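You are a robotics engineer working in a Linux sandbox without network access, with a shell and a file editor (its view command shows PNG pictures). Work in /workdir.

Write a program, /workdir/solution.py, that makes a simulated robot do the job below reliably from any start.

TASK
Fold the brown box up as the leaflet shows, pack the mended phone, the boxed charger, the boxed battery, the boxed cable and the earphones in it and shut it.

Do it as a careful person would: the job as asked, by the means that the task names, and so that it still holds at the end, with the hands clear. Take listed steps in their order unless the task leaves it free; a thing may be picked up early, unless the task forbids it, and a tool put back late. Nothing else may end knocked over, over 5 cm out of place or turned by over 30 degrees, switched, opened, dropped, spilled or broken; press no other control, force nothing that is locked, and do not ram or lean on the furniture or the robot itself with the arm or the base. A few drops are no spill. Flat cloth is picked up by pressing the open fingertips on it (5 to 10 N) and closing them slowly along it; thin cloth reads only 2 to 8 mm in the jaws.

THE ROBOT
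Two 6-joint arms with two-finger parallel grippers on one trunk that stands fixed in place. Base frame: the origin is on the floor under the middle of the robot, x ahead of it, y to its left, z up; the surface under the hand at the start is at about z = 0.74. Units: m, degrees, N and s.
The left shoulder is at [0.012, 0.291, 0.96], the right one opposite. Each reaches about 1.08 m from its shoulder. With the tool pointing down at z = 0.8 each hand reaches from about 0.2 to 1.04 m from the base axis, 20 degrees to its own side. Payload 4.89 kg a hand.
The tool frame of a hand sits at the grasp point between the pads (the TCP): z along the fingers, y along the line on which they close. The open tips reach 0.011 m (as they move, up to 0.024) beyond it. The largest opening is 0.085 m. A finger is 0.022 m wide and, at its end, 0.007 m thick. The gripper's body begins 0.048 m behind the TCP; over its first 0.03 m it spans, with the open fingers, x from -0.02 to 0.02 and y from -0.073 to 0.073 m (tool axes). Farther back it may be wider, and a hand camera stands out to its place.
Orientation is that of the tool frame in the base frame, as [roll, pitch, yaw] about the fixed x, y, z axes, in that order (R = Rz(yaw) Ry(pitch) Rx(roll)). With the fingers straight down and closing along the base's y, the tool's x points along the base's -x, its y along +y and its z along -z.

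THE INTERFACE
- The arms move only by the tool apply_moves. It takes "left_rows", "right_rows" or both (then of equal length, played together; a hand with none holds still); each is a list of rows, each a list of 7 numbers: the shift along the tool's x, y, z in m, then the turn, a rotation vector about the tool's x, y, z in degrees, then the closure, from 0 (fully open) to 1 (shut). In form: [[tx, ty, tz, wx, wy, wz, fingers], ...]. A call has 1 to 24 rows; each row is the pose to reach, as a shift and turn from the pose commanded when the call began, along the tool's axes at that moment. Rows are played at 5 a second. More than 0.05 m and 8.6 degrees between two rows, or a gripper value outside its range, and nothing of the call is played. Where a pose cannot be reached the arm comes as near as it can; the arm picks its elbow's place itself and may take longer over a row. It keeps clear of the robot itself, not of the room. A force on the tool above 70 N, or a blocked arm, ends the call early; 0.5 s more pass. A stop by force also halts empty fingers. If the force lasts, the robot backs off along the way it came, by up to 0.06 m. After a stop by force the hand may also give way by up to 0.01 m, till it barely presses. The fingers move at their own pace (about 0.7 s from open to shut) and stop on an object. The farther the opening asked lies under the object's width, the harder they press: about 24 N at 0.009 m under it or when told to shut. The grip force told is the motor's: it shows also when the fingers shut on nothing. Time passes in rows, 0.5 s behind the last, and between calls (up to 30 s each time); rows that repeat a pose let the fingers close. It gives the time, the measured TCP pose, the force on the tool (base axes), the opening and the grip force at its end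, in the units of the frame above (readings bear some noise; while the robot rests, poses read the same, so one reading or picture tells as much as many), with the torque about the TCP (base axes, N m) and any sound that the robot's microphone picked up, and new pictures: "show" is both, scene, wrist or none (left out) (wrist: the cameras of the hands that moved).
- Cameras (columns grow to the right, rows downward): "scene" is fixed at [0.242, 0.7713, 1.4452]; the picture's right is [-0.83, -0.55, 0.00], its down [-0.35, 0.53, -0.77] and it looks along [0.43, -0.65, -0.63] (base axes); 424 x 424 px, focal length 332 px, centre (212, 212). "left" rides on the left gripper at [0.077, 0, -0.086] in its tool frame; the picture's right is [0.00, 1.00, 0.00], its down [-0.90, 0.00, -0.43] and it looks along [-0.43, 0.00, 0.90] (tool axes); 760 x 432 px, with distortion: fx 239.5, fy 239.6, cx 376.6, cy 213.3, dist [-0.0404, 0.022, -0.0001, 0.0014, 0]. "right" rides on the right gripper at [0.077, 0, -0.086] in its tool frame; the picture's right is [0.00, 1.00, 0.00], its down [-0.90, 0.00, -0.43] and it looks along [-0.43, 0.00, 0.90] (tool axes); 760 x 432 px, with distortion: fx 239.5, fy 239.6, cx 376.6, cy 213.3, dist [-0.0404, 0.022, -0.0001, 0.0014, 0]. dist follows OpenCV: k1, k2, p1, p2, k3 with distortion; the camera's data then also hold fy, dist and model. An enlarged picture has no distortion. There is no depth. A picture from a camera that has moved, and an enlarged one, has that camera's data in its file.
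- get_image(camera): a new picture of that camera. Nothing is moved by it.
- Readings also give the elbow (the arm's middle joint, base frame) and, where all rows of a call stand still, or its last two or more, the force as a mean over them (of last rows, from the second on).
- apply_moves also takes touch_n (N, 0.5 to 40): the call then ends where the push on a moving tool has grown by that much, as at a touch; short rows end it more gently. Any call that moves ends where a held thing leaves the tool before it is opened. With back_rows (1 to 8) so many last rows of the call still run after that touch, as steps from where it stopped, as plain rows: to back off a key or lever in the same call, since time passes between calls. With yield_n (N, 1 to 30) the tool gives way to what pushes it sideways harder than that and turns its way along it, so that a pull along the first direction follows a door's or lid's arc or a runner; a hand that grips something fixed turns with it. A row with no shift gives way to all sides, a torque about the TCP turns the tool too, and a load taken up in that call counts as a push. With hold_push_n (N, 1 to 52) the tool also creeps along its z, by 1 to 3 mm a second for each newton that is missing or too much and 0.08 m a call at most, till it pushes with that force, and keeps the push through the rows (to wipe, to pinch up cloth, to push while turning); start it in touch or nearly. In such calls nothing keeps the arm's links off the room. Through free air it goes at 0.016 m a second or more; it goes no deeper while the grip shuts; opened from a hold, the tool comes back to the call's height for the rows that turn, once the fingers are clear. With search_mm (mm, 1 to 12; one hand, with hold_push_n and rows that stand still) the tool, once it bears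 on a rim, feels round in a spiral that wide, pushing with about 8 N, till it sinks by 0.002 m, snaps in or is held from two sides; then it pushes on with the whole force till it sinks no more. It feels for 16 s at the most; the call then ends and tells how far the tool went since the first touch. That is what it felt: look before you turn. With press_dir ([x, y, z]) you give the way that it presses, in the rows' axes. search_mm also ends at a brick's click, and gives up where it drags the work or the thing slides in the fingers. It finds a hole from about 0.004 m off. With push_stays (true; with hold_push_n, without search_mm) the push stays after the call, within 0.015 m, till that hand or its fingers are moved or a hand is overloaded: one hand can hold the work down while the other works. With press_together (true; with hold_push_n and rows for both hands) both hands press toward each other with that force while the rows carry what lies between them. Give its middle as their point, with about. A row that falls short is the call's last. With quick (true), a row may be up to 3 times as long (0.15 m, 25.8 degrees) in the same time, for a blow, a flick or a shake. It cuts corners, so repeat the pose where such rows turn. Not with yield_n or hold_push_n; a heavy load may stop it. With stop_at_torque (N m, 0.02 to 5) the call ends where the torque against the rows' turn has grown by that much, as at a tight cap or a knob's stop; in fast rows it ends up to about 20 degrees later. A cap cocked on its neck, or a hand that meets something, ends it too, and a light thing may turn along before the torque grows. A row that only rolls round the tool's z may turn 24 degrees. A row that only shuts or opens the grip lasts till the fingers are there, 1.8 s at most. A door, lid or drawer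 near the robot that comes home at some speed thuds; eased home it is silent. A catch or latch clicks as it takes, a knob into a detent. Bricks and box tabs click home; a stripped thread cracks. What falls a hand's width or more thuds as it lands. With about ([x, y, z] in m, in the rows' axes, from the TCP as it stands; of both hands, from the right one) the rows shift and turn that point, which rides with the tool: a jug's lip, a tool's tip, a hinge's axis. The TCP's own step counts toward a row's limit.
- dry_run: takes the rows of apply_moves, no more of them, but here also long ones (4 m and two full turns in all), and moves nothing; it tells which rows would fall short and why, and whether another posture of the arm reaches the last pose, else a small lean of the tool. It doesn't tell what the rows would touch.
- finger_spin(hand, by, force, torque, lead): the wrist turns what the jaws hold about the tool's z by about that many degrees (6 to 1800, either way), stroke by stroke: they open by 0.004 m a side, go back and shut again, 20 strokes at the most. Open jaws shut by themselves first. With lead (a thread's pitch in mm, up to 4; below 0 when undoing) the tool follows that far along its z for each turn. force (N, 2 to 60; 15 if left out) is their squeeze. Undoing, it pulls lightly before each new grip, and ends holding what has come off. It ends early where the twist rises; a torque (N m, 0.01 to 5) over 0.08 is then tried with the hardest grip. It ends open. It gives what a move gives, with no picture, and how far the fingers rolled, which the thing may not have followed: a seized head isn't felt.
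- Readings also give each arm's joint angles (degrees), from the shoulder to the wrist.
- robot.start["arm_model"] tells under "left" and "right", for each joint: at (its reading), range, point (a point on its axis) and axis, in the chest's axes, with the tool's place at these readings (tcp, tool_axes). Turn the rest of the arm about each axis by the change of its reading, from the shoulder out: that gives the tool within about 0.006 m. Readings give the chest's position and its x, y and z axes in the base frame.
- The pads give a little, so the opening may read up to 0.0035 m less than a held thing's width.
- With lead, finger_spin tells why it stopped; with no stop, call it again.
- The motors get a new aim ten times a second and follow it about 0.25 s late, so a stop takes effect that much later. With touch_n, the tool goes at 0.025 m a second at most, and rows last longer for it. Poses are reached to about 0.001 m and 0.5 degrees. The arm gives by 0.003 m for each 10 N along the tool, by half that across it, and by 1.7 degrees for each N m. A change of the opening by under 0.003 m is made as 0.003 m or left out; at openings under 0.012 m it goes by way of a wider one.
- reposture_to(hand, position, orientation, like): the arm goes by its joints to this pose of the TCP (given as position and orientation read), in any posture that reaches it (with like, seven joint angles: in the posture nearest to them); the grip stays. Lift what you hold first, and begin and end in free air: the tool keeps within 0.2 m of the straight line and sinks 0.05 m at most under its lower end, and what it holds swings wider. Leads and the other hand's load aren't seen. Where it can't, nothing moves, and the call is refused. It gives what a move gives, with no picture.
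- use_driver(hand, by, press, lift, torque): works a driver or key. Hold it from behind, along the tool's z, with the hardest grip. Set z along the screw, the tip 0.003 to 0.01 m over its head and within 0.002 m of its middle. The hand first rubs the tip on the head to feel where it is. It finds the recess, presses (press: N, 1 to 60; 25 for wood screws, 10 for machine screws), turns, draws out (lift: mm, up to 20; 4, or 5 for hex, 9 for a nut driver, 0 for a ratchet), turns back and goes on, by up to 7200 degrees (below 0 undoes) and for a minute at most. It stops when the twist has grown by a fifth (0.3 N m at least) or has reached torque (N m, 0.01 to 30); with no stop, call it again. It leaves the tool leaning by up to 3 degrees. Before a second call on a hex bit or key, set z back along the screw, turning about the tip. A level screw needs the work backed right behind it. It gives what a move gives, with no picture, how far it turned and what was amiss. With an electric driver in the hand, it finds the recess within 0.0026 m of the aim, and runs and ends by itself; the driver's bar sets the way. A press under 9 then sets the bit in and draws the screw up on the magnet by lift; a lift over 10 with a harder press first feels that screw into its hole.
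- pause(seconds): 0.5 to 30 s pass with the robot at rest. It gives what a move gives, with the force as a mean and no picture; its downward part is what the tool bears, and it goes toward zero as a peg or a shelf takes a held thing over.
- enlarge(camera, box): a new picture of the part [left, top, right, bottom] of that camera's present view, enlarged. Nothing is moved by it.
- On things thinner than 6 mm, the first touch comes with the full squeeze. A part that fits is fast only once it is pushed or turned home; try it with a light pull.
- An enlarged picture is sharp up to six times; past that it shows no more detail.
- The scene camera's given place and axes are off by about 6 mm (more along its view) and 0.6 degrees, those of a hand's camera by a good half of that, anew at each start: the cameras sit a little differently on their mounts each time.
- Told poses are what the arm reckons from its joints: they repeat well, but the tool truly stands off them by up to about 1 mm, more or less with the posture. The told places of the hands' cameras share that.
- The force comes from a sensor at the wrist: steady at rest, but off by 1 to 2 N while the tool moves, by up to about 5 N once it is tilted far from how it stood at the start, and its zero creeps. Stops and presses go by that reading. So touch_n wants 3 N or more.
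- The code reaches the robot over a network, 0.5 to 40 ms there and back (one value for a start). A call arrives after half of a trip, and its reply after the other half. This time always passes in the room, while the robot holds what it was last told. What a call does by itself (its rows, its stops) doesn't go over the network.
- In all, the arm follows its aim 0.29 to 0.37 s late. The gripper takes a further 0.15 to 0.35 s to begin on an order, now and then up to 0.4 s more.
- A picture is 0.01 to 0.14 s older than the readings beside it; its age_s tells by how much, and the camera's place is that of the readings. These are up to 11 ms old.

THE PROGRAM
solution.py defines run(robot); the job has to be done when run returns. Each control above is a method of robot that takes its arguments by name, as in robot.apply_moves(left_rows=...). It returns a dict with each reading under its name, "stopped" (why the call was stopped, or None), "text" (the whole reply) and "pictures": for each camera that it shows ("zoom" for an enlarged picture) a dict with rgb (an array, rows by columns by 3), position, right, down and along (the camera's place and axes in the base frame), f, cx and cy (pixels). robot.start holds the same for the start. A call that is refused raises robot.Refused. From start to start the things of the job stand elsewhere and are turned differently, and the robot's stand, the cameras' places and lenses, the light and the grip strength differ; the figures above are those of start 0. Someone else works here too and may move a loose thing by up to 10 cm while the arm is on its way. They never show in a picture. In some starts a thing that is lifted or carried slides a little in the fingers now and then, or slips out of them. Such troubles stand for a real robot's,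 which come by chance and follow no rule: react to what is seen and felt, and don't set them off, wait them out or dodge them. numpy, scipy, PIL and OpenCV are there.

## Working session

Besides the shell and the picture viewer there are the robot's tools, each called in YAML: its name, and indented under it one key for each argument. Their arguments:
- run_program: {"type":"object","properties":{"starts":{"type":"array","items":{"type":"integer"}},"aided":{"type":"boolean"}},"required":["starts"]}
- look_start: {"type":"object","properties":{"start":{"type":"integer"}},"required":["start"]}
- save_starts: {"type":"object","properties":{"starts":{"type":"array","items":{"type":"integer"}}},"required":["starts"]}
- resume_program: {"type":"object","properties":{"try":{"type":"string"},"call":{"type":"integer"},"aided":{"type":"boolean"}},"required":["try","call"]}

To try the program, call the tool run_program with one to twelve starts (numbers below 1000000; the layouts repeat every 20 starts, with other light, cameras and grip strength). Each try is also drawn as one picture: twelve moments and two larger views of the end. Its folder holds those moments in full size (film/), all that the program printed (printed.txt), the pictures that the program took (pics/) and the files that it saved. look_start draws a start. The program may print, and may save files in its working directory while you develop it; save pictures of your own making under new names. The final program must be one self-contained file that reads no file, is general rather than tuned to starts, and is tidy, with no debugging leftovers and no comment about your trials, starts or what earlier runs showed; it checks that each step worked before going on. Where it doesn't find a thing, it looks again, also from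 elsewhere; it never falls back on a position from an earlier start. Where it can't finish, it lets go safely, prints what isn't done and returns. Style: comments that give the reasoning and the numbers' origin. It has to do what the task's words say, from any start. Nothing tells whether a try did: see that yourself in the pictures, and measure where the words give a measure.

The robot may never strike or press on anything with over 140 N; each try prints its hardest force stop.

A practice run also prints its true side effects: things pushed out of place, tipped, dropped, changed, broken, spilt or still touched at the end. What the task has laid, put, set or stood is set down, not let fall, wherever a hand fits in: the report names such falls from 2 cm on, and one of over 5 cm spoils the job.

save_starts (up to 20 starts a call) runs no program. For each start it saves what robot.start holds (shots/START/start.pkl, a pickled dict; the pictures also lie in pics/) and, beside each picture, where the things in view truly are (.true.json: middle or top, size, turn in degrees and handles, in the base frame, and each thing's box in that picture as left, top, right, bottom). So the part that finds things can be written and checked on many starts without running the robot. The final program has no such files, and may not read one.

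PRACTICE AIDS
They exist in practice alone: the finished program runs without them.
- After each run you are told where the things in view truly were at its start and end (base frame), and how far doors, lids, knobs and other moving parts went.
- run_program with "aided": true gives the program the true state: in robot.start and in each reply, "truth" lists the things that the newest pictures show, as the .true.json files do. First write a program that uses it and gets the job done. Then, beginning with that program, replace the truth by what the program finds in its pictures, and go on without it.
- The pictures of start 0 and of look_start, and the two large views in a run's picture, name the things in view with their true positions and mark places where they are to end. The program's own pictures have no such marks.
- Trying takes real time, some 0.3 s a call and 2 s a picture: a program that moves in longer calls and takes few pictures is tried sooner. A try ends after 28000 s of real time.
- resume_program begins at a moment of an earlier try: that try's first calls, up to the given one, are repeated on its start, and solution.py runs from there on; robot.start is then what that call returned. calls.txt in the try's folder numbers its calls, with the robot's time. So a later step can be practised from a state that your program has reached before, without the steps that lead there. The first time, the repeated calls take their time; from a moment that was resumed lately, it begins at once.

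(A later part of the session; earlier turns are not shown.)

View /workdir/pics/t.png

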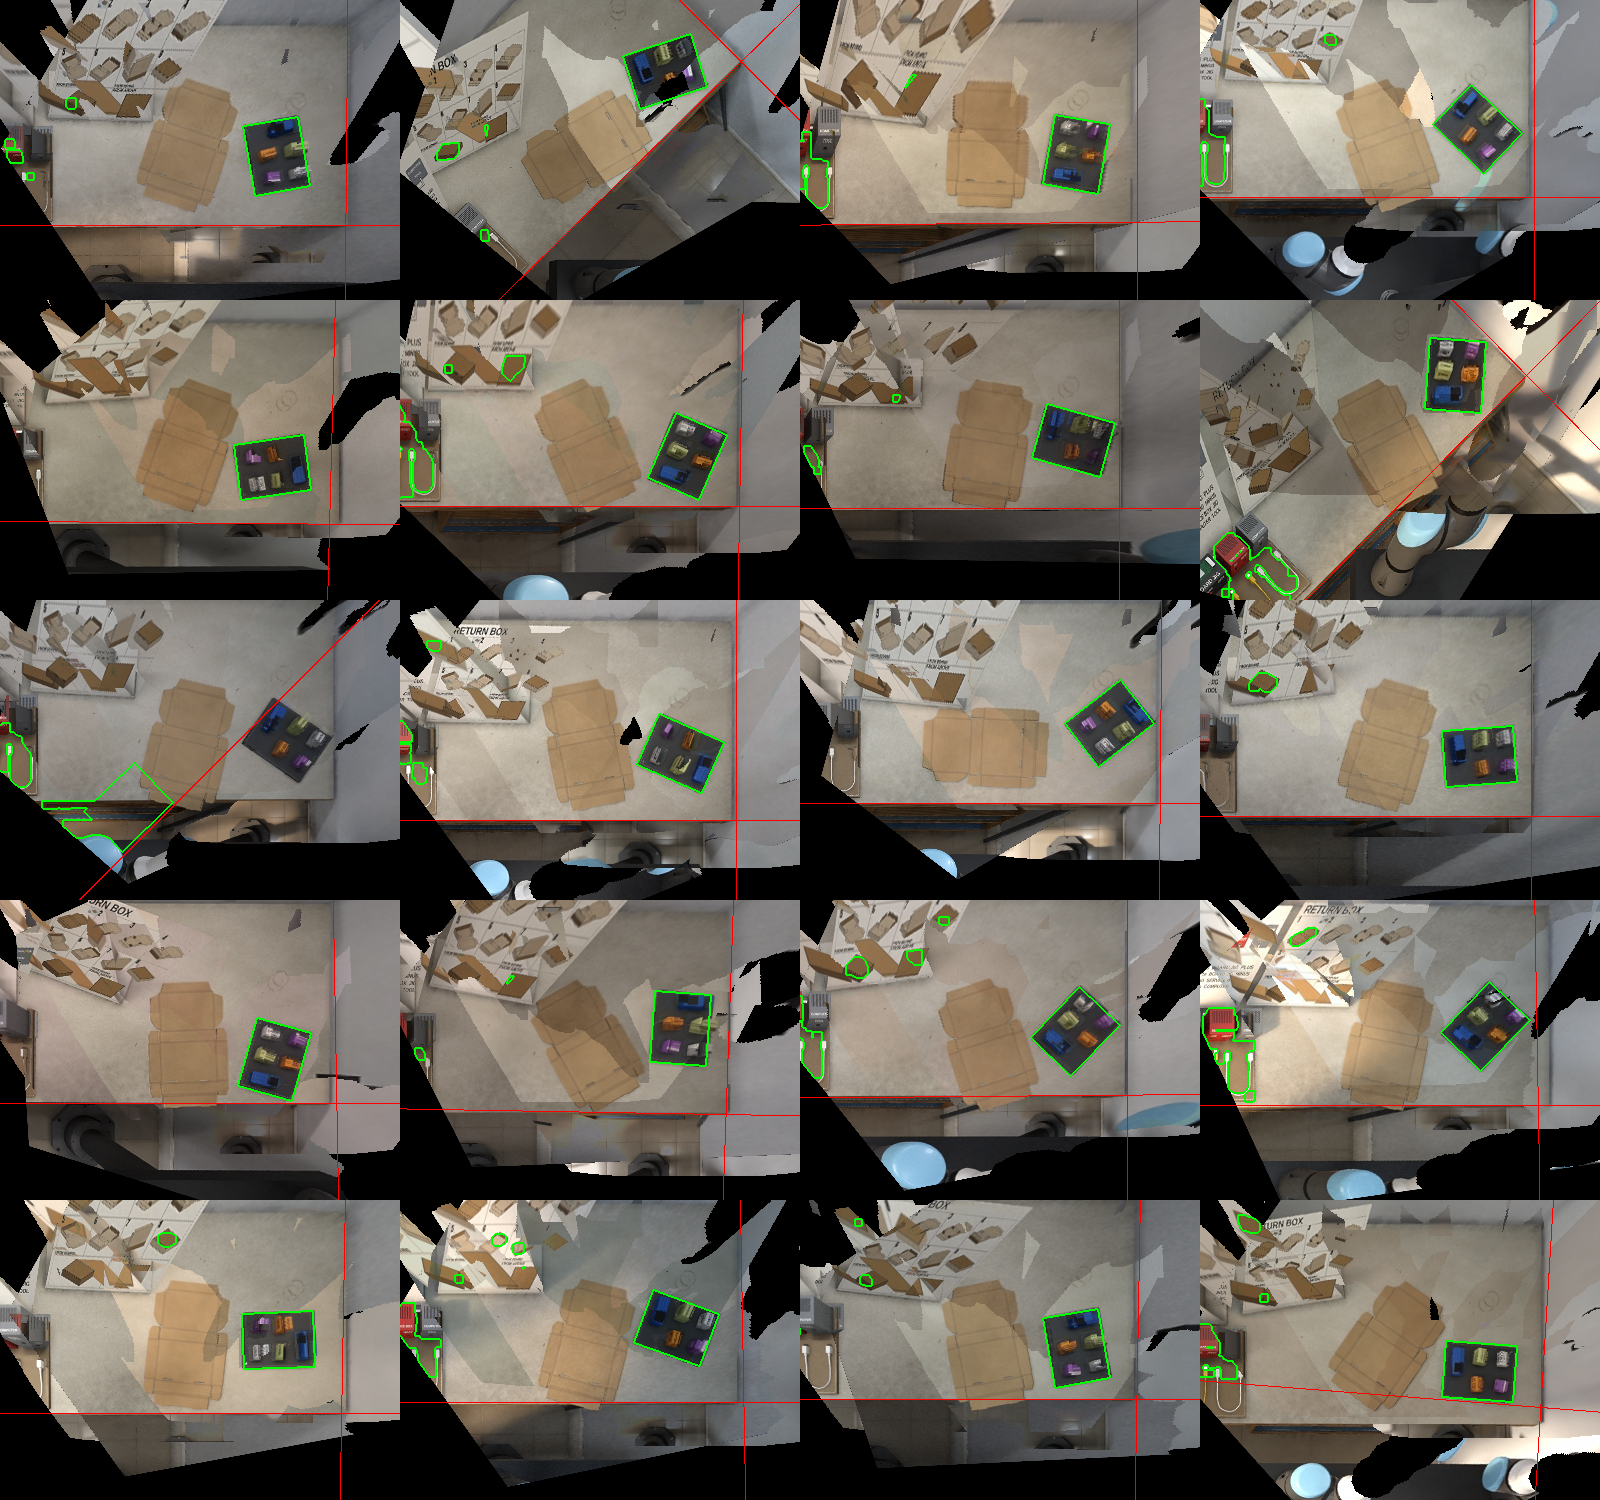

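```bash
cd /workdir; ls -la . src dev runs | head -150; wc -l src/*; nproc; free -g
```

```text
.:
total 68
drwxr-xr-x  8 agent agent  4096 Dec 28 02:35 .
drwxr-xr-x 22 root  root   4096 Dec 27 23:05 ..
drwxr-xr-x  2 agent agent  4096 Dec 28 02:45 dev
-rw-r--r--  1 agent agent   971 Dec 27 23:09 overview.py
drwxr-xr-x  2 agent agent  4096 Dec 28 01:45 pics
drwxr-xr-x 54 agent agent  4096 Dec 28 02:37 runs
drwxr-xr-x 22 agent agent  4096 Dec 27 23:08 shots
-rw-r--r--  1 agent agent 29015 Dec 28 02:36 solution.py
drwxr-xr-x  2 agent agent  4096 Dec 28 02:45 src
drwxr-xr-x  3 agent agent  4096 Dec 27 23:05 start0

dev:
total 136
drwxr-xr-x 2 agent agent 4096 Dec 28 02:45 .
drwxr-xr-x 8 agent agent 4096 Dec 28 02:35 ..
-rw-r--r-- 1 agent agent 2073 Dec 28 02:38 core.py
-rw-r--r-- 1 agent agent 1185 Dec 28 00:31 e1.py
-rw-r--r-- 1 agent agent  826 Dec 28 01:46 e10.py
-rw-r--r-- 1 agent agent 2625 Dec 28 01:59 e11.py
-rw-r--r-- 1 agent agent 3105 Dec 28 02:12 e12.py
-rw-r--r-- 1 agent agent 1044 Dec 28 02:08 e13.py
-rw-r--r-- 1 agent agent 1111 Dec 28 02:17 e14.py
-rw-r--r-- 1 agent agent 1466 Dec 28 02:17 e15.py
-rw-r--r-- 1 agent agent  856 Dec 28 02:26 e16.py
-rw-r--r-- 1 agent agent  960 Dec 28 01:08 e2.py
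-rw-r--r-- 1 agent agent  895 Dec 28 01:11 e3.py
-rw-r--r-- 1 agent agent  630 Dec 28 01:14 e4.py
-rw-r--r-- 1 agent agent  543 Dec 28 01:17 e5.py
-rw-r--r-- 1 agent agent  955 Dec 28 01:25 e6.py
-rw-r--r-- 1 agent agent 1000 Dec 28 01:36 e7.py
-rw-r--r-- 1 agent agent 1225 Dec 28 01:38 e8.py
-rw-r--r-- 1 agent agent 1380 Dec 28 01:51 e9.py
-rw-r--r-- 1 agent agent 1189 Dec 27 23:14 geom.py
-rw-r--r-- 1 agent agent 5182 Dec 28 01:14 lib.py
-rw-r--r-- 1 agent agent 1594 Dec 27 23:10 lib0.py
-rw-r--r-- 1 agent agent  736 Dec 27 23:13 ortho.py
-rw-r--r-- 1 agent agent 7526 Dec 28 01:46 prim.py
-rw-r--r-- 1 agent agent 1692 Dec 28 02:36 s1.py
-rw-r--r-- 1 agent agent  811 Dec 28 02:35 t1.py
-rw-r--r-- 1 agent agent 1297 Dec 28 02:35 t2.py
-rw-r--r-- 1 agent agent  673 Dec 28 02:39 t3.py
-rw-r--r-- 1 agent agent  974 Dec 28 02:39 t4.py
-rw-r--r-- 1 agent agent  509 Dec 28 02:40 t5.py
-rw-r--r-- 1 agent agent  951 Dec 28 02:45 t6.py
-rw-r--r-- 1 agent agent  882 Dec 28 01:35 tops.py

runs:
total 216
drwxr-xr-x 54 agent agent 4096 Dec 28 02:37 .
drwxr-xr-x  8 agent agent 4096 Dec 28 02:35 ..
drwxr-xr-x  3 agent agent 4096 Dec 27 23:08 002_start1
drwxr-xr-x  4 agent agent 4096 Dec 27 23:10 003_start2
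drwxr-xr-x  4 agent agent 4096 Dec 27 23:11 004_start2
drwxr-xr-x  4 agent agent 4096 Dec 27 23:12 005_start2
drwxr-xr-x  4 agent agent 4096 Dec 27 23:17 006_start12
drwxr-xr-x  4 agent agent 4096 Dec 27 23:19 007_start12
drwxr-xr-x  4 agent agent 4096 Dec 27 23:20 008_start12
drwxr-xr-x  4 agent agent 4096 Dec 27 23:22 009_start12
drwxr-xr-x  4 agent agent 4096 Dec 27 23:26 010_start12
drwxr-xr-x  4 agent agent 4096 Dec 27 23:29 011_start12
drwxr-xr-x  4 agent agent 4096 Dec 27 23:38 012_start12
drwxr-xr-x  4 agent agent 4096 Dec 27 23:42 013_start12
drwxr-xr-x  4 agent agent 4096 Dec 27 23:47 014_start12
drwxr-xr-x  4 agent agent 4096 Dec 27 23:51 015_start12
drwxr-xr-x  4 agent agent 4096 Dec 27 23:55 016_start12
drwxr-xr-x  4 agent agent 4096 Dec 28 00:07 017_start12
drwxr-xr-x  4 agent agent 4096 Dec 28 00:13 018_start12
drwxr-xr-x  4 agent agent 4096 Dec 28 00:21 019_start12
drwxr-xr-x  4 agent agent 4096 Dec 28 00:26 020_start12
drwxr-xr-x  4 agent agent 4096 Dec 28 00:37 021_start12
drwxr-xr-x  4 agent agent 4096 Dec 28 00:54 022_start12
drwxr-xr-x  4 agent agent 4096 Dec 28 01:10 023_start12
drwxr-xr-x  4 agent agent 4096 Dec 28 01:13 024_start12
drwxr-xr-x  4 agent agent 4096 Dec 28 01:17 025_start12
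drwxr-xr-x  4 agent agent 4096 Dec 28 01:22 026_start12
drwxr-xr-x  4 agent agent 4096 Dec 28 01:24 027_start12
drwxr-xr-x  4 agent agent 4096 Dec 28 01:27 028_start12
drwxr-xr-x  4 agent agent 4096 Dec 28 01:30 029_start12
drwxr-xr-x  4 agent agent 4096 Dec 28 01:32 030_start12
drwxr-xr-x  4 agent agent 4096 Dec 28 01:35 031_start12
drwxr-xr-x  4 agent agent 4096 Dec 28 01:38 032_start12
drwxr-xr-x  4 agent agent 4096 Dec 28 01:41 033_start12
drwxr-xr-x  4 agent agent 4096 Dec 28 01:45 034_start12
drwxr-xr-x  4 agent agent 4096 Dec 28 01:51 035_start12
drwxr-xr-x  4 agent agent 4096 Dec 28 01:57 036_start12
drwxr-xr-x  4 agent agent 4096 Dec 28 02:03 037_start12
drwxr-xr-x  4 agent agent 4096 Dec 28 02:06 038_start12
drwxr-xr-x  4 agent agent 4096 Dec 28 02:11 039_start12
drwxr-xr-x  4 agent agent 4096 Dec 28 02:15 040_start12
drwxr-xr-x  4 agent agent 4096 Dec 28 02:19 041_start12
drwxr-xr-x  4 agent agent 4096 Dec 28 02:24 042_start12
drwxr-xr-x  4 agent agent 4096 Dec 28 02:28 043_start16
drwxr-xr-x  4 agent agent 4096 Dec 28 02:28 043_start18
drwxr-xr-x  4 agent agent 4096 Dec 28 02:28 043_start2
drwxr-xr-x  4 agent agent 4096 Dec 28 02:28 043_start22
drwxr-xr-x  4 agent agent 4096 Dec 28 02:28 043_start6
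drwxr-xr-x  4 agent agent 4096 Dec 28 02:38 044_start1
drwxr-xr-x  4 agent agent 4096 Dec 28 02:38 044_start10
drwxr-xr-x  4 agent agent 4096 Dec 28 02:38 044_start15
drwxr-xr-x  4 agent agent 4096 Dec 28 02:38 044_start3
drwxr-xr-x  4 agent agent 4096 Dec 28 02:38 044_start4
drwxr-xr-x  4 agent agent 4096 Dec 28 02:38 044_start7

src:
total 92
drwxr-xr-x 2 agent agent  4096 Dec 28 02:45 .
drwxr-xr-x 8 agent agent  4096 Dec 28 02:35 ..
-rw-r--r-- 1 agent agent  2211 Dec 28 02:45 a_head.py
-rw-r--r-- 1 agent agent  4660 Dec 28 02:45 b_arm.py
-rw-r--r-- 1 agent agent  4840 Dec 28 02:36 c_card.py
-rw-r--r-- 1 agent agent 10416 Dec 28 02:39 d_view.py
-rw-r--r-- 1 agent agent  8223 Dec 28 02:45 e_room.py
-rw-r--r-- 1 agent agent  5858 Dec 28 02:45 g_rig.py
-rw-r--r-- 1 agent agent 16742 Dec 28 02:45 h_steps.py
-rw-r--r-- 1 agent agent 12174 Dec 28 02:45 i_plan.py
   69 src/a_head.py
   80 src/b_arm.py
  108 src/c_card.py
  204 src/d_view.py
  137 src/e_room.py
  125 src/g_rig.py
  329 src/h_steps.py
  218 src/i_plan.py
 1270 total
2
               total        used        free      shared  buff/cache   available
Mem:               3           0           3           0           0           3
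Swap:              0           0           0
```

```bash
cd /workdir; cat src/a_head.py src/b_arm.py src/c_card.py
```

```text
"""Fold the brown box as its leaflet shows, pack the five things in it and shut it.

Lengths in the robot's base frame are in metres. Lengths on the box are in millimetres, in the box's
own frame: u from the front wall to the back wall, v to the left, z up, origin under the middle of the
base. Angles are in degrees; a crease reads 0 when flat and 90 when folded square.
"""
import itertools
from collections import namedtuple

import cv2
import numpy as np
from scipy import ndimage
from scipy.spatial import cKDTree
from scipy.spatial.transform import Rotation

X, Y, Z = np.eye(3)
HANDS = ('left', 'right')
OTHER = {'left': 'right', 'right': 'left'}
TABLE = 0.74                        # height of the bench top, from the robot's description
OPEN = 85.0                         # widest opening of the jaws, mm
CAMERA = np.array([0.077, 0, -0.086])   # a hand camera's place, and its right, down and along, in the tool's frame
CAMERA_AXES = np.array([[0, 1, 0], [-0.903, 0, -0.43], [-0.43, 0, 0.903]]).T

Pose = namedtuple('Pose', 'p R w')  # TCP position, tool axes as columns, opening in mm


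class Failed(Exception):
    """A step that could not be done."""


def unit(v):
    return v / np.linalg.norm(v, axis=-1, keepdims=True)


def turn(axis, degrees):
    return cv2.Rodrigues(unit(np.asarray(axis, float)) * np.radians(degrees))[0]


def heading(degrees):
    return np.array([np.cos(np.radians(degrees)), np.sin(np.radians(degrees)), 0.0])


def lean(toward, degrees):
    """The rotation that leans the top of an upright tool toward a level direction."""
    return turn(np.cross(Z, toward), degrees)


def upright(jaws):
    """The tool's axes with the fingers straight down, closing along a level direction."""
    return np.array([np.cross(Z, jaws), jaws, -Z]).T


def wrap(degrees):
    return (degrees + 180) % 360 - 180


def angle_between(a, b):
    return np.degrees(np.arccos(np.clip((np.trace(a.T @ b) - 1) / 2, -1, 1)))


def tip_length(w):
    """How far the fingertips reach past the TCP, in mm: the fingers swing on an arc as they close."""
    return 9.6 + 13.8 * np.sqrt(max(0.0, 1 - (w / OPEN) ** 2))


def raised(pose, metres):
    return pose._replace(p=pose.p + Z * metres)


# ---------------------------------------------------------------------------------------------- arms

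class Arm:
    """Closed-form posture of one arm (elbow up) and a hull of balls round it.

    The robot keeps clear of itself but not of the room, and its wrist stands out 0.19 m sideways from
    the tool, so poses are checked against this hull before they are used.
    """
    UPPER, FORE, WRIST, TOOL, OFFSET = 0.425, 0.392, 0.1, 0.242, 0.134   # from robot.start['arm_model']
    RADII = np.array([.056] * 4 + [.058] * 2 + [.042] * 6 + [.043] * 7 + [.042, .028]
                     + [.022] * 2 + [.017] * 2 + [.010] * 2 + [.009] * 2)
    LINKS, FOREARM, HAND, ALL_BUT_TIPS = slice(0, 16), slice(6, 13), slice(19, None), slice(0, -4)

    def __init__(self, start, name):
        self.base = np.array(start['chest position']) + start['arm_model'][name]['point'][0]
        self.inward = -1.0 if name == 'left' else 1.0

    def plane(self, p, z):
        """The wrist centre, the arm plane's forward and inward directions and the fifth joint's axis."""
        wrist = p - self.TOOL * z
        d = wrist - self.base
        far = np.maximum(np.hypot(d[..., 0], d[..., 1]), self.OFFSET)
        swing = np.arctan2(d[..., 1], d[..., 0]) - self.inward * np.arcsin(self.OFFSET / far)
        ahead = np.stack([np.cos(swing), np.sin(swing), 0 * swing], -1)
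        left = np.cross(Z, ahead)
        return wrist, ahead, self.inward * left, unit(np.cross(z, left))

    def roll(self, p, R):
        """The last joint's angle: 0 with the camera toward the arm."""
        axis, x, z = self.plane(p, R[..., 2])[3], R[..., 0], R[..., 2]
        return np.degrees(np.arctan2((np.cross(-axis, x) * z).sum(-1), (-axis * x).sum(-1)))

    def hull(self, poses):
        """Ball centres for each pose, and by how much (m) each pose lies inside the arm's own limits."""
        p, R = np.array([q.p for q in poses]), np.array([q.R for q in poses])
        half = np.array([[q.w / 2000] for q in poses])
        y, z = R[..., 1], R[..., 2]
        wrist, ahead, inward, axis = self.plane(p, z)
        d = wrist - self.WRIST * axis - self.base
        out, up = (d * ahead).sum(-1), d[:, 2]
        span = np.hypot(out, up)
        rise = np.arctan2(up, out) + np.arccos(np.clip(
            (self.UPPER ** 2 + span ** 2 - self.FORE ** 2) / (2 * self.UPPER * span), -1, 1))
        elbow = self.base + self.UPPER * (np.cos(rise)[:, None] * ahead + np.sin(rise)[:, None] * Z)
        end = self.base + out[:, None] * ahead + up[:, None] * Z
        balls = [self.base + k * (elbow - self.base) + 0.138 * inward for k in (0.4, 0.6, 0.8, 1.0)]
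        balls += [elbow + k * inward for k in (0.027, 0.085)]
        balls += [elbow + k * (end - elbow) + 0.007 * inward for k in np.arange(1, 7) / 7]
        balls += [end + k * inward for k in (-0.013, 0.035, 0.085, 0.134)]
        balls += [wrist - 0.05 * axis, wrist - 0.015 * z, wrist + 0.06 * z, p - 0.095 * z]
        balls += [p + R @ CAMERA - 0.006 * z]
        tip = p + z * [[tip_length(q.w) / 1000] for q in poses]
        for back, wide in ((0.088, 0.028 + half / 2), (0.058, 0.016 + half), (0.03, 0.004 + half), (0.009, 0.002 + half)):
            balls += [tip - back * z + wide * y, tip - back * z - wide * y]
        balls = np.stack(balls, 1)
        own = gaps(balls[:, self.HAND], self.RADII[self.HAND], balls[:, self.FOREARM], self.RADII[self.FOREARM])
        # The elbow stays 15 degrees short of straight and the last joint 10 degrees short of its stops.
        return balls, np.min([0.81 - span, span - 0.2, (165 - abs(self.roll(p, R))) / 1000, own], 0)

    def line(self, a, b):
        """Poses from a to b, one per row, that take the last joint the way round that it can go."""
        rolls = self.roll(a.p, a.R), self.roll(b.p, b.R)
        count = 1
        while True:
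            k = np.arange(count + 1)[:, None] / count
            p, z = a.p + k * (b.p - a.p), unit(a.R[:, 2] + k * (b.R[:, 2] - a.R[:, 2]))
            axis, roll = self.plane(p, z)[3], np.radians(rolls[0] + k * (rolls[1] - rolls[0]))
            x = -axis * np.cos(roll) - np.cross(z, axis) * np.sin(roll)
            R = np.stack([x, np.cross(z, x), z], -1)
            if np.linalg.norm(p[1] - p[0]) <= 0.04 and max(map(angle_between, R, R[1:])) <= 7.5:
                return [Pose(pi, Ri, b.w) for pi, Ri in zip(p[1:], R[1:])]
            count += 1 + count // 8


def gaps(a, radii_a, b, radii_b):
    """The narrowest gap between two sets of balls; leading axes broadcast."""
    d = np.linalg.norm(a[..., :, None, :] - b[..., None, :, :], axis=-1)
    return (d - radii_a[:, None] - radii_b).min((-1, -2))


# ---------------------------------------------------------------------------------------------- the box

CARD = 3.0      # thickness; the creases lie at half of it
Panel = namedtuple('Panel', 'parent hinge out outline')


def named(side, part):
    return ('left ' if side > 0 else 'right ') + part


def die_cut():
    """The flat blank, measured from overhead pictures: each panel's crease, way out and outline."""
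    def across(*half):
        return list(half) + [(u, -v) for u, v in reversed(half)]

    panels = {
        'base': (None, (0, 0), X, across((-81.5, 111.5), (81.5, 111.5))),
        'front wall': ('base', (-81.5, 0), -X, across((-81.5, 112), (-126.5, 112))),
        'wall top': ('front wall', (-126.5, 0), -X, across((-126.5, 109), (-133.3, 109))),
        'inner wall': ('wall top', (-133.3, 0), -X, across(
            (-133.3, 108.5), (-177.5, 106), (-177.5, 78), (-180.5, 76), (-180.5, 48), (-177.5, 46))),
        'back wall': ('base', (81.5, 0), X, across((81.5, 111.5), (126.8, 111.5))),
        'lid': ('back wall', (126.8, 0), X, across((126.8, 107), (280.3, 107))),
        'flap': ('lid', (280.3, 0), X, across((280.3, 101), (317, 90))),
    }
    for s in (1, -1):
        for part, parent, hinge, out, outline in (
                ('side', 'base', (0, 111.5), s * Y, [(-79.7, 111.5), (-79.7, 156.7), (79.7, 156.7), (79.7, 111.5)]),
                ('front ear', named(s, 'side'), (-78.2, 0), -X,
                 [(-78.2, 114), (-137.3, 114), (-137.3, 145), (-116, 155), (-78.2, 155)]),
                ('back ear', named(s, 'side'), (78.2, 0), X,
                 [(78.2, 114), (130.3, 114), (130.3, 145), (111, 155), (78.2, 155)]),
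                ('wing', 'lid', (0, 107), s * Y,
                 [(131, 107), (134, 115), (141, 123), (156, 134), (173, 143), (259, 143), (273.5, 107)])):
            panels[named(s, part)] = (parent, (hinge[0], s * hinge[1]), out, [(u, s * v) for u, v in outline])
    return {name: Panel(parent, np.array([*hinge, CARD / 2]), out, np.array(outline, float))
            for name, (parent, hinge, out, outline) in panels.items()}


PANELS = die_cut()


def rim_samples():
    """Points every 6 mm round each panel: the panel's index, the point and the way along the rim."""
    rows = []
    for index, panel in enumerate(PANELS.values()):
        for a, b in zip(panel.outline, np.roll(panel.outline, -1, 0)):
            count = int(np.linalg.norm(b - a) // 6)
            rows += [[index, *(a + (b - a) * (k + 0.5) / count), 0, *unit(b - a), 0] for k in range(count)]
    rows = np.array(rows)
    return rows[:, 0].astype(int), rows[:, 1:4], rows[:, 4:]


RIM_PANEL, RIM_POINT, RIM_WAY = rim_samples()


class Box(dict):
    """Where the box is ('x', 'y', 'yaw') and how far each crease is folded (by the panel's name)."""

    @classmethod
    def flat(cls, x, y, yaw):
        return cls({'x': x, 'y': y, 'yaw': yaw, **dict.fromkeys(PANELS, 0.0)})

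    def but(self, changes):
        return Box({**self, **changes})

    @property
    def axes(self):
        return turn(Z, self['yaw'])

    def world(self, points):
        return np.array([self['x'], self['y'], TABLE]) + np.asarray(points) @ self.axes.T / 1000

    def local(self, points):
        return (points - self.world([0, 0, 0])) @ self.axes * 1000

    def frames(self):
        """For each panel the rotation and shift that take it from the flat blank into the box's frame."""
        frames = {None: (np.eye(3), np.zeros(3))}
        for name, panel in PANELS.items():
            R, t = frames[panel.parent]
            bend = turn([panel.out[1], -panel.out[0], 0], self[name])
            frames[name] = (R @ bend, t + R @ (panel.hinge - bend @ panel.hinge))
        del frames[None]
        return frames

    def place(self, panels, points):
        """Points of the flat blank, each on the panel of that index, in the base frame."""
        R, t = (np.array(part)[panels] for part in zip(*self.frames().values()))
        return self.world(np.einsum('nij,nj->ni', R, points) + t)

    def rim(self):
        return self.place(RIM_PANEL, RIM_POINT + Z * CARD / 2)

    def slabs(self):
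        """Each panel's outline on its outer and its inner face, in the base frame."""
        return [[self.world(np.c_[panel.outline, np.full(len(panel.outline), z)] @ R.T + t) for z in (0, CARD)]
                for panel, (R, t) in zip(PANELS.values(), self.frames().values())]

    def pose(self, point, R, w=0.0, pad=None):
        """The pose that puts the fingertips at a point of the box's frame, with the tool's axes R in it.

        With pad, a direction, it is the tip of the pad of the finger on that side that goes there.
        """
        side = 0 if pad is None else np.sign(R[:, 1] @ pad)
        return Pose(self.world(point - R @ [0, side * w / 2, tip_length(w)]), self.axes @ R, w)
```

```bash
cd /workdir; cat src/d_view.py src/e_room.py
```

```text
# ---------------------------------------------------------------------------------------------- seeing the box

class View:
    """A picture freed of lens distortion, with its camera's place."""

    def __init__(self, picture, camera, mounts):
        self.camera, self.mounts = camera, mounts
        self.K = np.array([[picture['f'], 0, picture['cx'] - 0.5],
                           [0, picture.get('fy', picture['f']), picture['cy'] - 0.5], [0, 0, 1]])
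        lens = np.array([0] * 5 if picture.get('dist') is None else picture['dist'], float)
        self.rgb = cv2.undistort(np.ascontiguousarray(picture['rgb']), self.K, lens)
        border = cv2.undistort(np.full(self.rgb.shape[:2], 255, np.uint8), self.K, lens) < 255
        self.told = (np.array(picture['position']),
                     np.array([picture['right'], picture['down'], picture['along']]).T)
        # Card is told from the bench by log(red / blue), which shade and exposure leave alone.
        smooth = cv2.GaussianBlur(self.rgb.astype(np.float32), (0, 0), 0.7) + 6
        self.brown = np.log(smooth[..., 0] / smooth[..., 2])
        self.light = smooth.mean(-1)
        self.hidden = cv2.dilate(border.astype(np.uint8), np.ones((5, 5), np.uint8))
        if camera != 'scene':
            # The own fingers are the dark grey patch that comes in from the bottom of the picture.
            dark = (self.light < 0.42 * np.percentile(self.light, 75)) & (self.brown < 0.35)
            dark[:235] = False
            patches = ndimage.label(dark)[0]
            own = np.isin(patches, patches[-12:-4][patches[-12:-4] > 0])
            self.hidden |= cv2.dilate(own.astype(np.uint8), np.ones((13, 13), np.uint8))

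    @property
    def place(self):
        """The camera's position and axes, with the error of its mount (shift, then turn) taken out."""
        position, axes = self.told
        error = self.mounts[self.camera]
        return position + axes @ error[:3], axes @ cv2.Rodrigues(np.radians(error[3:]))[0]

    def project(self, points):
        position, axes = self.place
        d = (points - position) @ axes @ self.K.T
        return d[..., :2] / np.maximum(d[..., 2:], 0.01)

    def rays(self, pixels):
        return unit(np.c_[pixels, np.ones(len(pixels))] @ np.linalg.inv(self.K).T @ self.place[1].T)

    def hide(self, balls, radii):
        """Leave out what lies behind these balls."""
        position, axes = self.place
        for ball, radius in zip(balls, radii):
            way = unit(ball - position)
            if way @ axes[:, 2] > 0.25:
                a = unit(np.cross(way, axes[:, 0]))
                ring = [ball + 1.15 * radius * (a * h[0] + np.cross(way, a) * h[1])
                        for h in map(heading, range(0, 360, 30))]
                fill(self.hidden, self.project(np.array(ring)))

    def read(self, image, pixels):
        """The image's values at these pixels; NaN outside the picture and where it is hidden."""
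        flat = pixels.reshape(-1, 2)[:, ::-1].T
        values = ndimage.map_coordinates(image, flat, order=1, cval=np.nan)
        values[ndimage.map_coordinates(self.hidden, flat, order=0, cval=1) > 0] = np.nan
        return values.reshape(pixels.shape[:-1])

    def from_above(self, image, grid, z=TABLE):
        """The image as it lies on a level plane; NaN where that is not seen."""
        pixels = self.project(grid.points(z)).astype(np.float32)
        values = cv2.remap(image.astype(np.float32), pixels, None, cv2.INTER_LINEAR)
        values[cv2.remap(self.hidden, pixels, None, cv2.INTER_NEAREST, borderValue=1) > 0] = np.nan
        return values

    def card(self):
        """Per pixel 1 for card, -1 for anything else and 0 for hidden; card reads 0.55 browner than the bench."""
        bench = np.percentile(self.brown[(self.hidden == 0) & (self.light > np.median(self.light))], 25)
        return np.clip((self.brown - bench - 0.33) / 0.1, -1, 1) * (self.hidden == 0)


class Grid:
    """A square map of the bench round a middle point: columns along x, rows along y."""

    def __init__(self, middle, reach, cell):
        self.cell, self.size = cell, 2 * int(reach / cell) + 1
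        self.corner = np.array(middle[:2]) - cell * (self.size // 2)

    def points(self, z=TABLE):
        x, y = np.meshgrid(*(self.corner[:, None] + self.cell * np.arange(self.size)))
        return np.dstack([x, y, np.full_like(x, z)])

    def cells(self, points):
        return (points[..., :2] - self.corner) / self.cell

    def read(self, image, points):
        return ndimage.map_coordinates(image, self.cells(points).T[::-1], order=1, mode='nearest').T


def fill(image, polygon, value=1):
    cv2.fillPoly(image, [np.round(np.clip(polygon, -9000, 9000) * 8).astype(np.int32)], value, shift=3)


def silhouette(box, project, shape):
    mask = np.zeros(shape, np.uint8)
    for outer, inner in box.slabs():
        for face in (outer, (outer + inner) / 2, inner):
            fill(mask, project(face))
    return mask


def outline_points(view, box):
    """The rim samples that lie on the box's silhouette: panel, point, pixel and outward normal."""
    mask = silhouette(box, view.project, view.light.shape).astype(np.float32)
    outer, inner, ahead = (view.project(box.place(RIM_PANEL, RIM_POINT + shift))
                           for shift in (0, Z * CARD, RIM_WAY))
    normal = unit((ahead - outer)[:, ::-1] * [1, -1] + 1e-9)
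    reach = abs(((inner - outer) * normal).sum(1, keepdims=True)) / 2 + 2
    one, two = (view.read(mask, (outer + inner) / 2 + k * reach * normal) for k in (1, -1))
    normal *= np.where(one < two, 1, -1)[:, None]
    top = ((inner - outer) * normal).sum(1, keepdims=True) > 0
    pixel = np.where(top, inner, outer)
    keep = (abs(one - two) > 0.9) & (view.read(mask, pixel + 5 * normal) < 0.1)
    return RIM_PANEL[keep], (RIM_POINT + top * Z * CARD)[keep], pixel[keep], normal[keep]


def find_edges(view, pixel, normal, reach):
    """Along each normal, the offset in pixels of the best step from card to not card; NaN if there is none."""
    offsets = np.arange(-reach - 2, reach + 2.1, 0.5)
    line = pixel[:, None] + offsets[:, None] * normal[:, None]
    along = normal[:, None, ::-1] * [1, -1]
    profile = np.mean([view.read(view.brown, line + k * along) for k in (-1.5, 0, 1.5)], 0)
    step = np.nan_to_num(profile[:, :-6] - profile[:, 6:])
    offsets = offsets[3:-3]
    best = np.argmax((np.minimum(step, 0.35) + 0.1 * step) * (1 - 0.3 * abs(offsets) / reach), 1)
    weight = np.maximum(step - 0.5 * step[np.arange(len(step)), best][:, None], 0) + 1e-9
    weight *= abs(offsets - offsets[best][:, None]) <= 2
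    return np.where(step[np.arange(len(step)), best] > 0.17, weight @ offsets / weight.sum(1), np.nan)


POSE_DOUBT = {'x': 0.02, 'y': 0.02, 'yaw': 5.0}
MOUNT_DOUBT = [0.004] * 3 + [0.4] * 3   # the cameras' stated errors, m and degrees


def fit_box(views, box, creases=(), calibrate=False, reaches=(12, 7, 4, 2.5, 2)):
    """Move the box, the named creases and, if asked, the camera mounts until the silhouette fits its edges.

    Returns the box and the share of the silhouette in view that lies on an edge.
    """
    keys = list(POSE_DOUBT) + list(creases)
    cameras = sorted({view.camera for view in views}) if calibrate else []
    mounts = views[0].mounts
    doubt = np.array(list(POSE_DOUBT.values()) + [8.0] * len(creases) + MOUNT_DOUBT * len(cameras))
    prior = np.array([box[key] for key in keys] + [0.0] * 6 * len(cameras))
    values = np.concatenate([prior[:len(keys)]] + [mounts[camera] for camera in cameras])

    def unpack(values):
        mounts.update(zip(cameras, values[len(keys):].reshape(-1, 6)))
        return box.but(dict(zip(keys, values)))

    def misses(values):
        guess = unpack(values)
        return np.concatenate([((view.project(guess.place(panels, points)) - target) * normal).sum(1)
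                               for view, panels, points, target, normal in matches])

    for reach in reaches:
        matches, sought = [], 0
        for view in views:
            panels, points, pixel, normal = outline_points(view, unpack(values))
            offset = find_edges(view, pixel, normal, reach)
            found = np.isfinite(offset)
            sought += len(offset)
            matches.append((view, panels[found], points[found],
                            (pixel + offset[:, None] * normal)[found], normal[found]))
        miss = misses(values)
        if len(miss) < 30:
            return box, 0.0
        slope = np.array([(misses(values + step) - miss) * 100 for step in np.diag(doubt / 100)]).T
        change = np.zeros(len(values))
        for scale in np.geomspace(reach, max(reach / 3, 0.6), 6):
            # Neighbouring samples err alike, so each counts as a quarter of an independent one.
            weight = 0.25 / (1 + ((miss + slope @ change) / scale) ** 2)
            change = -np.linalg.solve(slope.T * weight @ slope + np.eye(len(values)),
                                      slope.T * weight @ miss + (values - prior) / doubt)
        values = values + change * doubt
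    return unpack(values), (abs(misses(values)) < 1.2).sum() / sought


def search_box(views, box, reach, yaws):
    """The likeliest places of the box within reach (m) of where it is thought to be, by its silhouette."""
    grid, patch = Grid(box.world([0, 0, 0]), reach + 0.4, 0.004), Grid(box.world([0, 0, 0]), 0.4, 0.004)
    maps = [np.nan_to_num(view.from_above(view.card(), grid)) for view in views]
    found = []
    for yaw in yaws:
        score = 0
        for view, seen in zip(views, maps):
            eye = view.place[0]
            inside = silhouette(box.but({'yaw': yaw}), lambda p: patch.cells(
                eye + (p - eye) * (TABLE - eye[2]) / (p[:, 2:] - eye[2])), (patch.size, patch.size))
            around = cv2.dilate(inside, np.ones((15, 15), np.uint8))
            score = score + cv2.matchTemplate(seen, 2.0 * inside.astype(np.float32) - around, cv2.TM_CCORR)
        _, best, _, cell = cv2.minMaxLoc(score)
        x, y = grid.corner + grid.cell * (np.array(cell) + patch.size // 2)
        found.append((best, box.but({'x': x, 'y': y, 'yaw': wrap(yaw)})))
    found.sort(key=lambda entry: -entry[0])
    distinct = []
    for _, guess in found:
        if all(abs(wrap(guess['yaw'] - other['yaw'])) > 20 for other in distinct):
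            distinct.append(guess)
    return distinct[:3]


# ---------------------------------------------------------------------------------------------- seeing the room

MAT = np.array([0.218, 0.278])   # the mat that the things lie on, m
MAT_TOP = TABLE + 0.006


def tall_points(first, second):
    """Points of whatever stands well above the bench (leaflet, tools), from two views that differ by a shift."""
    grey = [cv2.normalize(np.log(view.light), None, 0, 255, cv2.NORM_MINMAX, cv2.CV_8U) for view in (first, second)]
    a = cv2.goodFeaturesToTrack(grey[0], 900, 0.01, 5, mask=1 - cv2.dilate(first.hidden, np.ones((9, 9), np.uint8)))
    if a is None:
        return np.zeros((0, 3))
    eyes = first.place[0], second.place[0]
    guess = second.project(eyes[0] + 0.5 * first.rays(a[:, 0])).astype(np.float32)[:, None]
    flow = dict(winSize=(15, 15), maxLevel=3, flags=cv2.OPTFLOW_USE_INITIAL_FLOW)
    b, there, _ = cv2.calcOpticalFlowPyrLK(grey[0], grey[1], a, guess.copy(), **flow)
    again, back, _ = cv2.calcOpticalFlowPyrLK(grey[1], grey[0], b, b - guess + a, **flow)
    a, b = a[:, 0], b[:, 0]
    one, two = first.rays(a), second.rays(b)
    normal = np.cross(one, two)
    depth = (np.cross(eyes[1] - eyes[0], two) * normal).sum(1) / ((normal ** 2).sum(1) + 1e-12)
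    points = eyes[0] + depth[:, None] * one
    keep = ((there & back)[:, 0] > 0) & (np.linalg.norm(again[:, 0] - a, axis=1) < 0.5)
    keep &= np.linalg.norm(second.project(points) - b, axis=1) < 0.7
    keep &= np.isfinite(second.read(second.light, b)) & (depth > 0.2) & (depth < 0.9)
    return points[keep & (points[:, 2] > TABLE + 0.045)]


class Room:
    """The bench's front edge, the wall at its end, the mat and all that stands about."""

    def __init__(self, views, pairs, box):
        self.grid = grid = Grid(box.world([60, 0, 0]), 0.95, 0.004)
        self.spots = spots = grid.points()
        light = np.array([view.from_above(np.log(view.light), grid) for view in views])
        seen = np.isfinite(light).sum(0)
        # Only edges that lie in the bench's plane fall on the same cell from every viewpoint.
        slopes = np.array([np.gradient(cv2.GaussianBlur(layer, (7, 7), 1.2))[::-1] for layer in light])
        edge = self.agreed(np.hypot(slopes[:, 0], slopes[:, 1]), 0.25)
        slope = np.nansum(np.clip(slopes, -0.05, 0.05), 0)
        middle = box.world([0, 0, 0])
        blank = silhouette(box, grid.cells, seen.shape)
        edge[(seen < 2) | (cv2.dilate(blank, np.ones((7, 7), np.uint8)) > 0)] = 0

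        def best_line(angles, allowed, region, full):
            """The line, as its normal and offset, with the most edge along it; edges count fully from `full` on."""
            use = region & (edge > full / 8)
            best = (-1, None, None)
            for angle in angles:
                normal = heading(angle)
                square = abs(unit(slope[:, use].T + 1e-9) @ normal[:2]) ** 8
                bins = np.round((spots[use] @ normal + 2) / grid.cell).astype(int)
                votes = np.bincount(bins, square * np.minimum(edge[use] / full, 1), 1000)
                votes = ndimage.gaussian_filter1d(votes, 1)
                offsets = np.arange(len(votes)) * grid.cell - 2
                votes = (votes - ndimage.median_filter(votes, 21)) * allowed(normal, offsets)
                best = max(best, (votes.max(), normal, offsets[votes.argmax()]), key=lambda line: line[0])
            return best[1:]

        # The front edge passes between the robot and the blank, and the blank lies near it.
        self.front = best_line(np.arange(-75, 75.1, 0.5), lambda n, d: (
            (d > 0.15) & (d < middle @ n - 0.04) & (d > middle @ n - 0.45)), seen >= 2, 0.04)
        depth = self.depth(spots)
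        bench = (depth > 0.015) & (depth < 0.72)
        self.mat = self.find_mat(views, light, bench)
        along = np.cross(Z, self.front[0])
        along *= np.sign(along @ (middle - self.mat.mean(0)))
        # The wall is square to the front edge and somewhere beyond the mat.
        self.wall = best_line(np.degrees(np.arctan2(along[1], along[0])) + np.arange(-1, 1.1, 0.5), lambda n, d: (
            (d < (self.mat @ n).min() - 0.012) & (d > (self.mat @ n).min() - 0.4)), bench, 0.012)

        # Flat clutter: the mat, and whatever else is as brown as the blank (the tools' leather tray).
        brown = self.agreed(np.array([view.from_above(view.card(), grid) for view in views]), 0.25) > 0.5
        clutter = cv2.morphologyEx((brown & bench).astype(np.uint8), cv2.MORPH_OPEN, np.ones((7, 7), np.uint8))
        clutter[np.linalg.norm(spots - box.world([68, 0, 0]), axis=-1) < 0.4] = 0
        fill(clutter, grid.cells(self.mat))
        self.free = (ndimage.distance_transform_edt(1 - clutter) - ndimage.distance_transform_edt(clutter)) * grid.cell

        points = np.vstack([tall_points(*pair) for pair in pairs] + [np.zeros((0, 3))])
        points = points[(self.depth(points) > 0) & (points @ self.wall[0] > self.wall[1] + 0.05)]
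        if len(points):
            points = points[cKDTree(points).query_ball_point(points, 0.05, return_length=True) >= 4]
        # What is seen up there stands on something, and may go on above the picture: the leaflet is 0.4 m high.
        tops = np.where(points[:, 2] > TABLE + 0.15, TABLE + 0.4, points[:, 2] + 0.02)
        self.tall = cKDTree([[x, y, z] for (x, y, _), top in zip(points, tops) for z in np.arange(TABLE, top, 0.03)]
                            + [[0, 0, -1]])

    def depth(self, points):
        """How far points lie in from the bench's front edge."""
        return points @ self.front[0] - self.front[1]

    def upright_gap(self, points):
        """The way to the wall or to anything tall. The wall is found to 1 cm; a sheet's margins bear no marks."""
        tall = self.tall.query(points, distance_upper_bound=0.2)[0]
        return np.minimum(points @ self.wall[0] - self.wall[1] - 0.012, np.minimum(tall, 0.2) - 0.03)

    def clutter_gap(self, points):
        """The way to the flat clutter, taken to be 3 cm high all over for the things that lie on it."""
        beside, above = self.grid.read(self.free, points), points[..., 2] - TABLE - 0.03
        return np.where(above > 0, np.hypot(np.maximum(beside, 0), above), beside)

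    def gap(self, balls, clutter=True):
        """For each pose's hull the narrowest gap to the room."""
        gap = self.upright_gap(balls)
        if clutter:
            gap = np.minimum(gap, self.clutter_gap(balls))
        bench = (balls[..., 2] - TABLE - Arm.RADII)[..., Arm.ALL_BUT_TIPS]
        return np.minimum((gap - Arm.RADII).min(-1), bench.min(-1))

    def box_gap(self, box):
        """By how much the box lies clear of everything, with the base wholly on the bench."""
        rim = box.rim()[::2]
        base = box.world([[u, v, 0] for u in (-83, 83) for v in (-113, 113)])
        return min(self.upright_gap(rim).min(), self.grid.read(self.free, rim).min(), self.depth(base).min() - 0.01)

    @staticmethod
    def agreed(layers, share):
        """Per cell the value that this share of the views that see it stay under."""
        rank = (share * np.maximum(np.isfinite(layers).sum(0) - 1, 0)).astype(int)
        return np.nan_to_num(np.take_along_axis(np.sort(layers, 0), rank[None], 0)[0])

    def find_mat(self, views, light, bench):
        """The corners of the mat: the dark rectangle on the bench."""
        level = np.array([np.nanmedian(layer[bench]) if np.isfinite(layer[bench]).any() else 0 for layer in light])
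        dark = (self.agreed(light - level[:, None, None], 0.5) < -0.6).astype(np.float32) * bench
        patch = Grid([0, 0], 0.22, self.grid.cell)
        found = []
        for angle in range(0, 180, 2):
            corners = np.array([[-1, -1, 0], [1, -1, 0], [1, 1, 0], [-1, 1, 0]]) * [*MAT / 2, 0] @ turn(Z, angle).T
            shape = np.zeros((patch.size, patch.size), np.float32)
            fill(shape, patch.cells(corners * 1.2), -1)
            fill(shape, patch.cells(corners))
            _, score, _, cell = cv2.minMaxLoc(cv2.matchTemplate(dark, shape, cv2.TM_CCORR))
            found.append((score, corners + self.spots[cell[1] + patch.size // 2, cell[0] + patch.size // 2]))
        return max(found, key=lambda entry: entry[0])[1]
```

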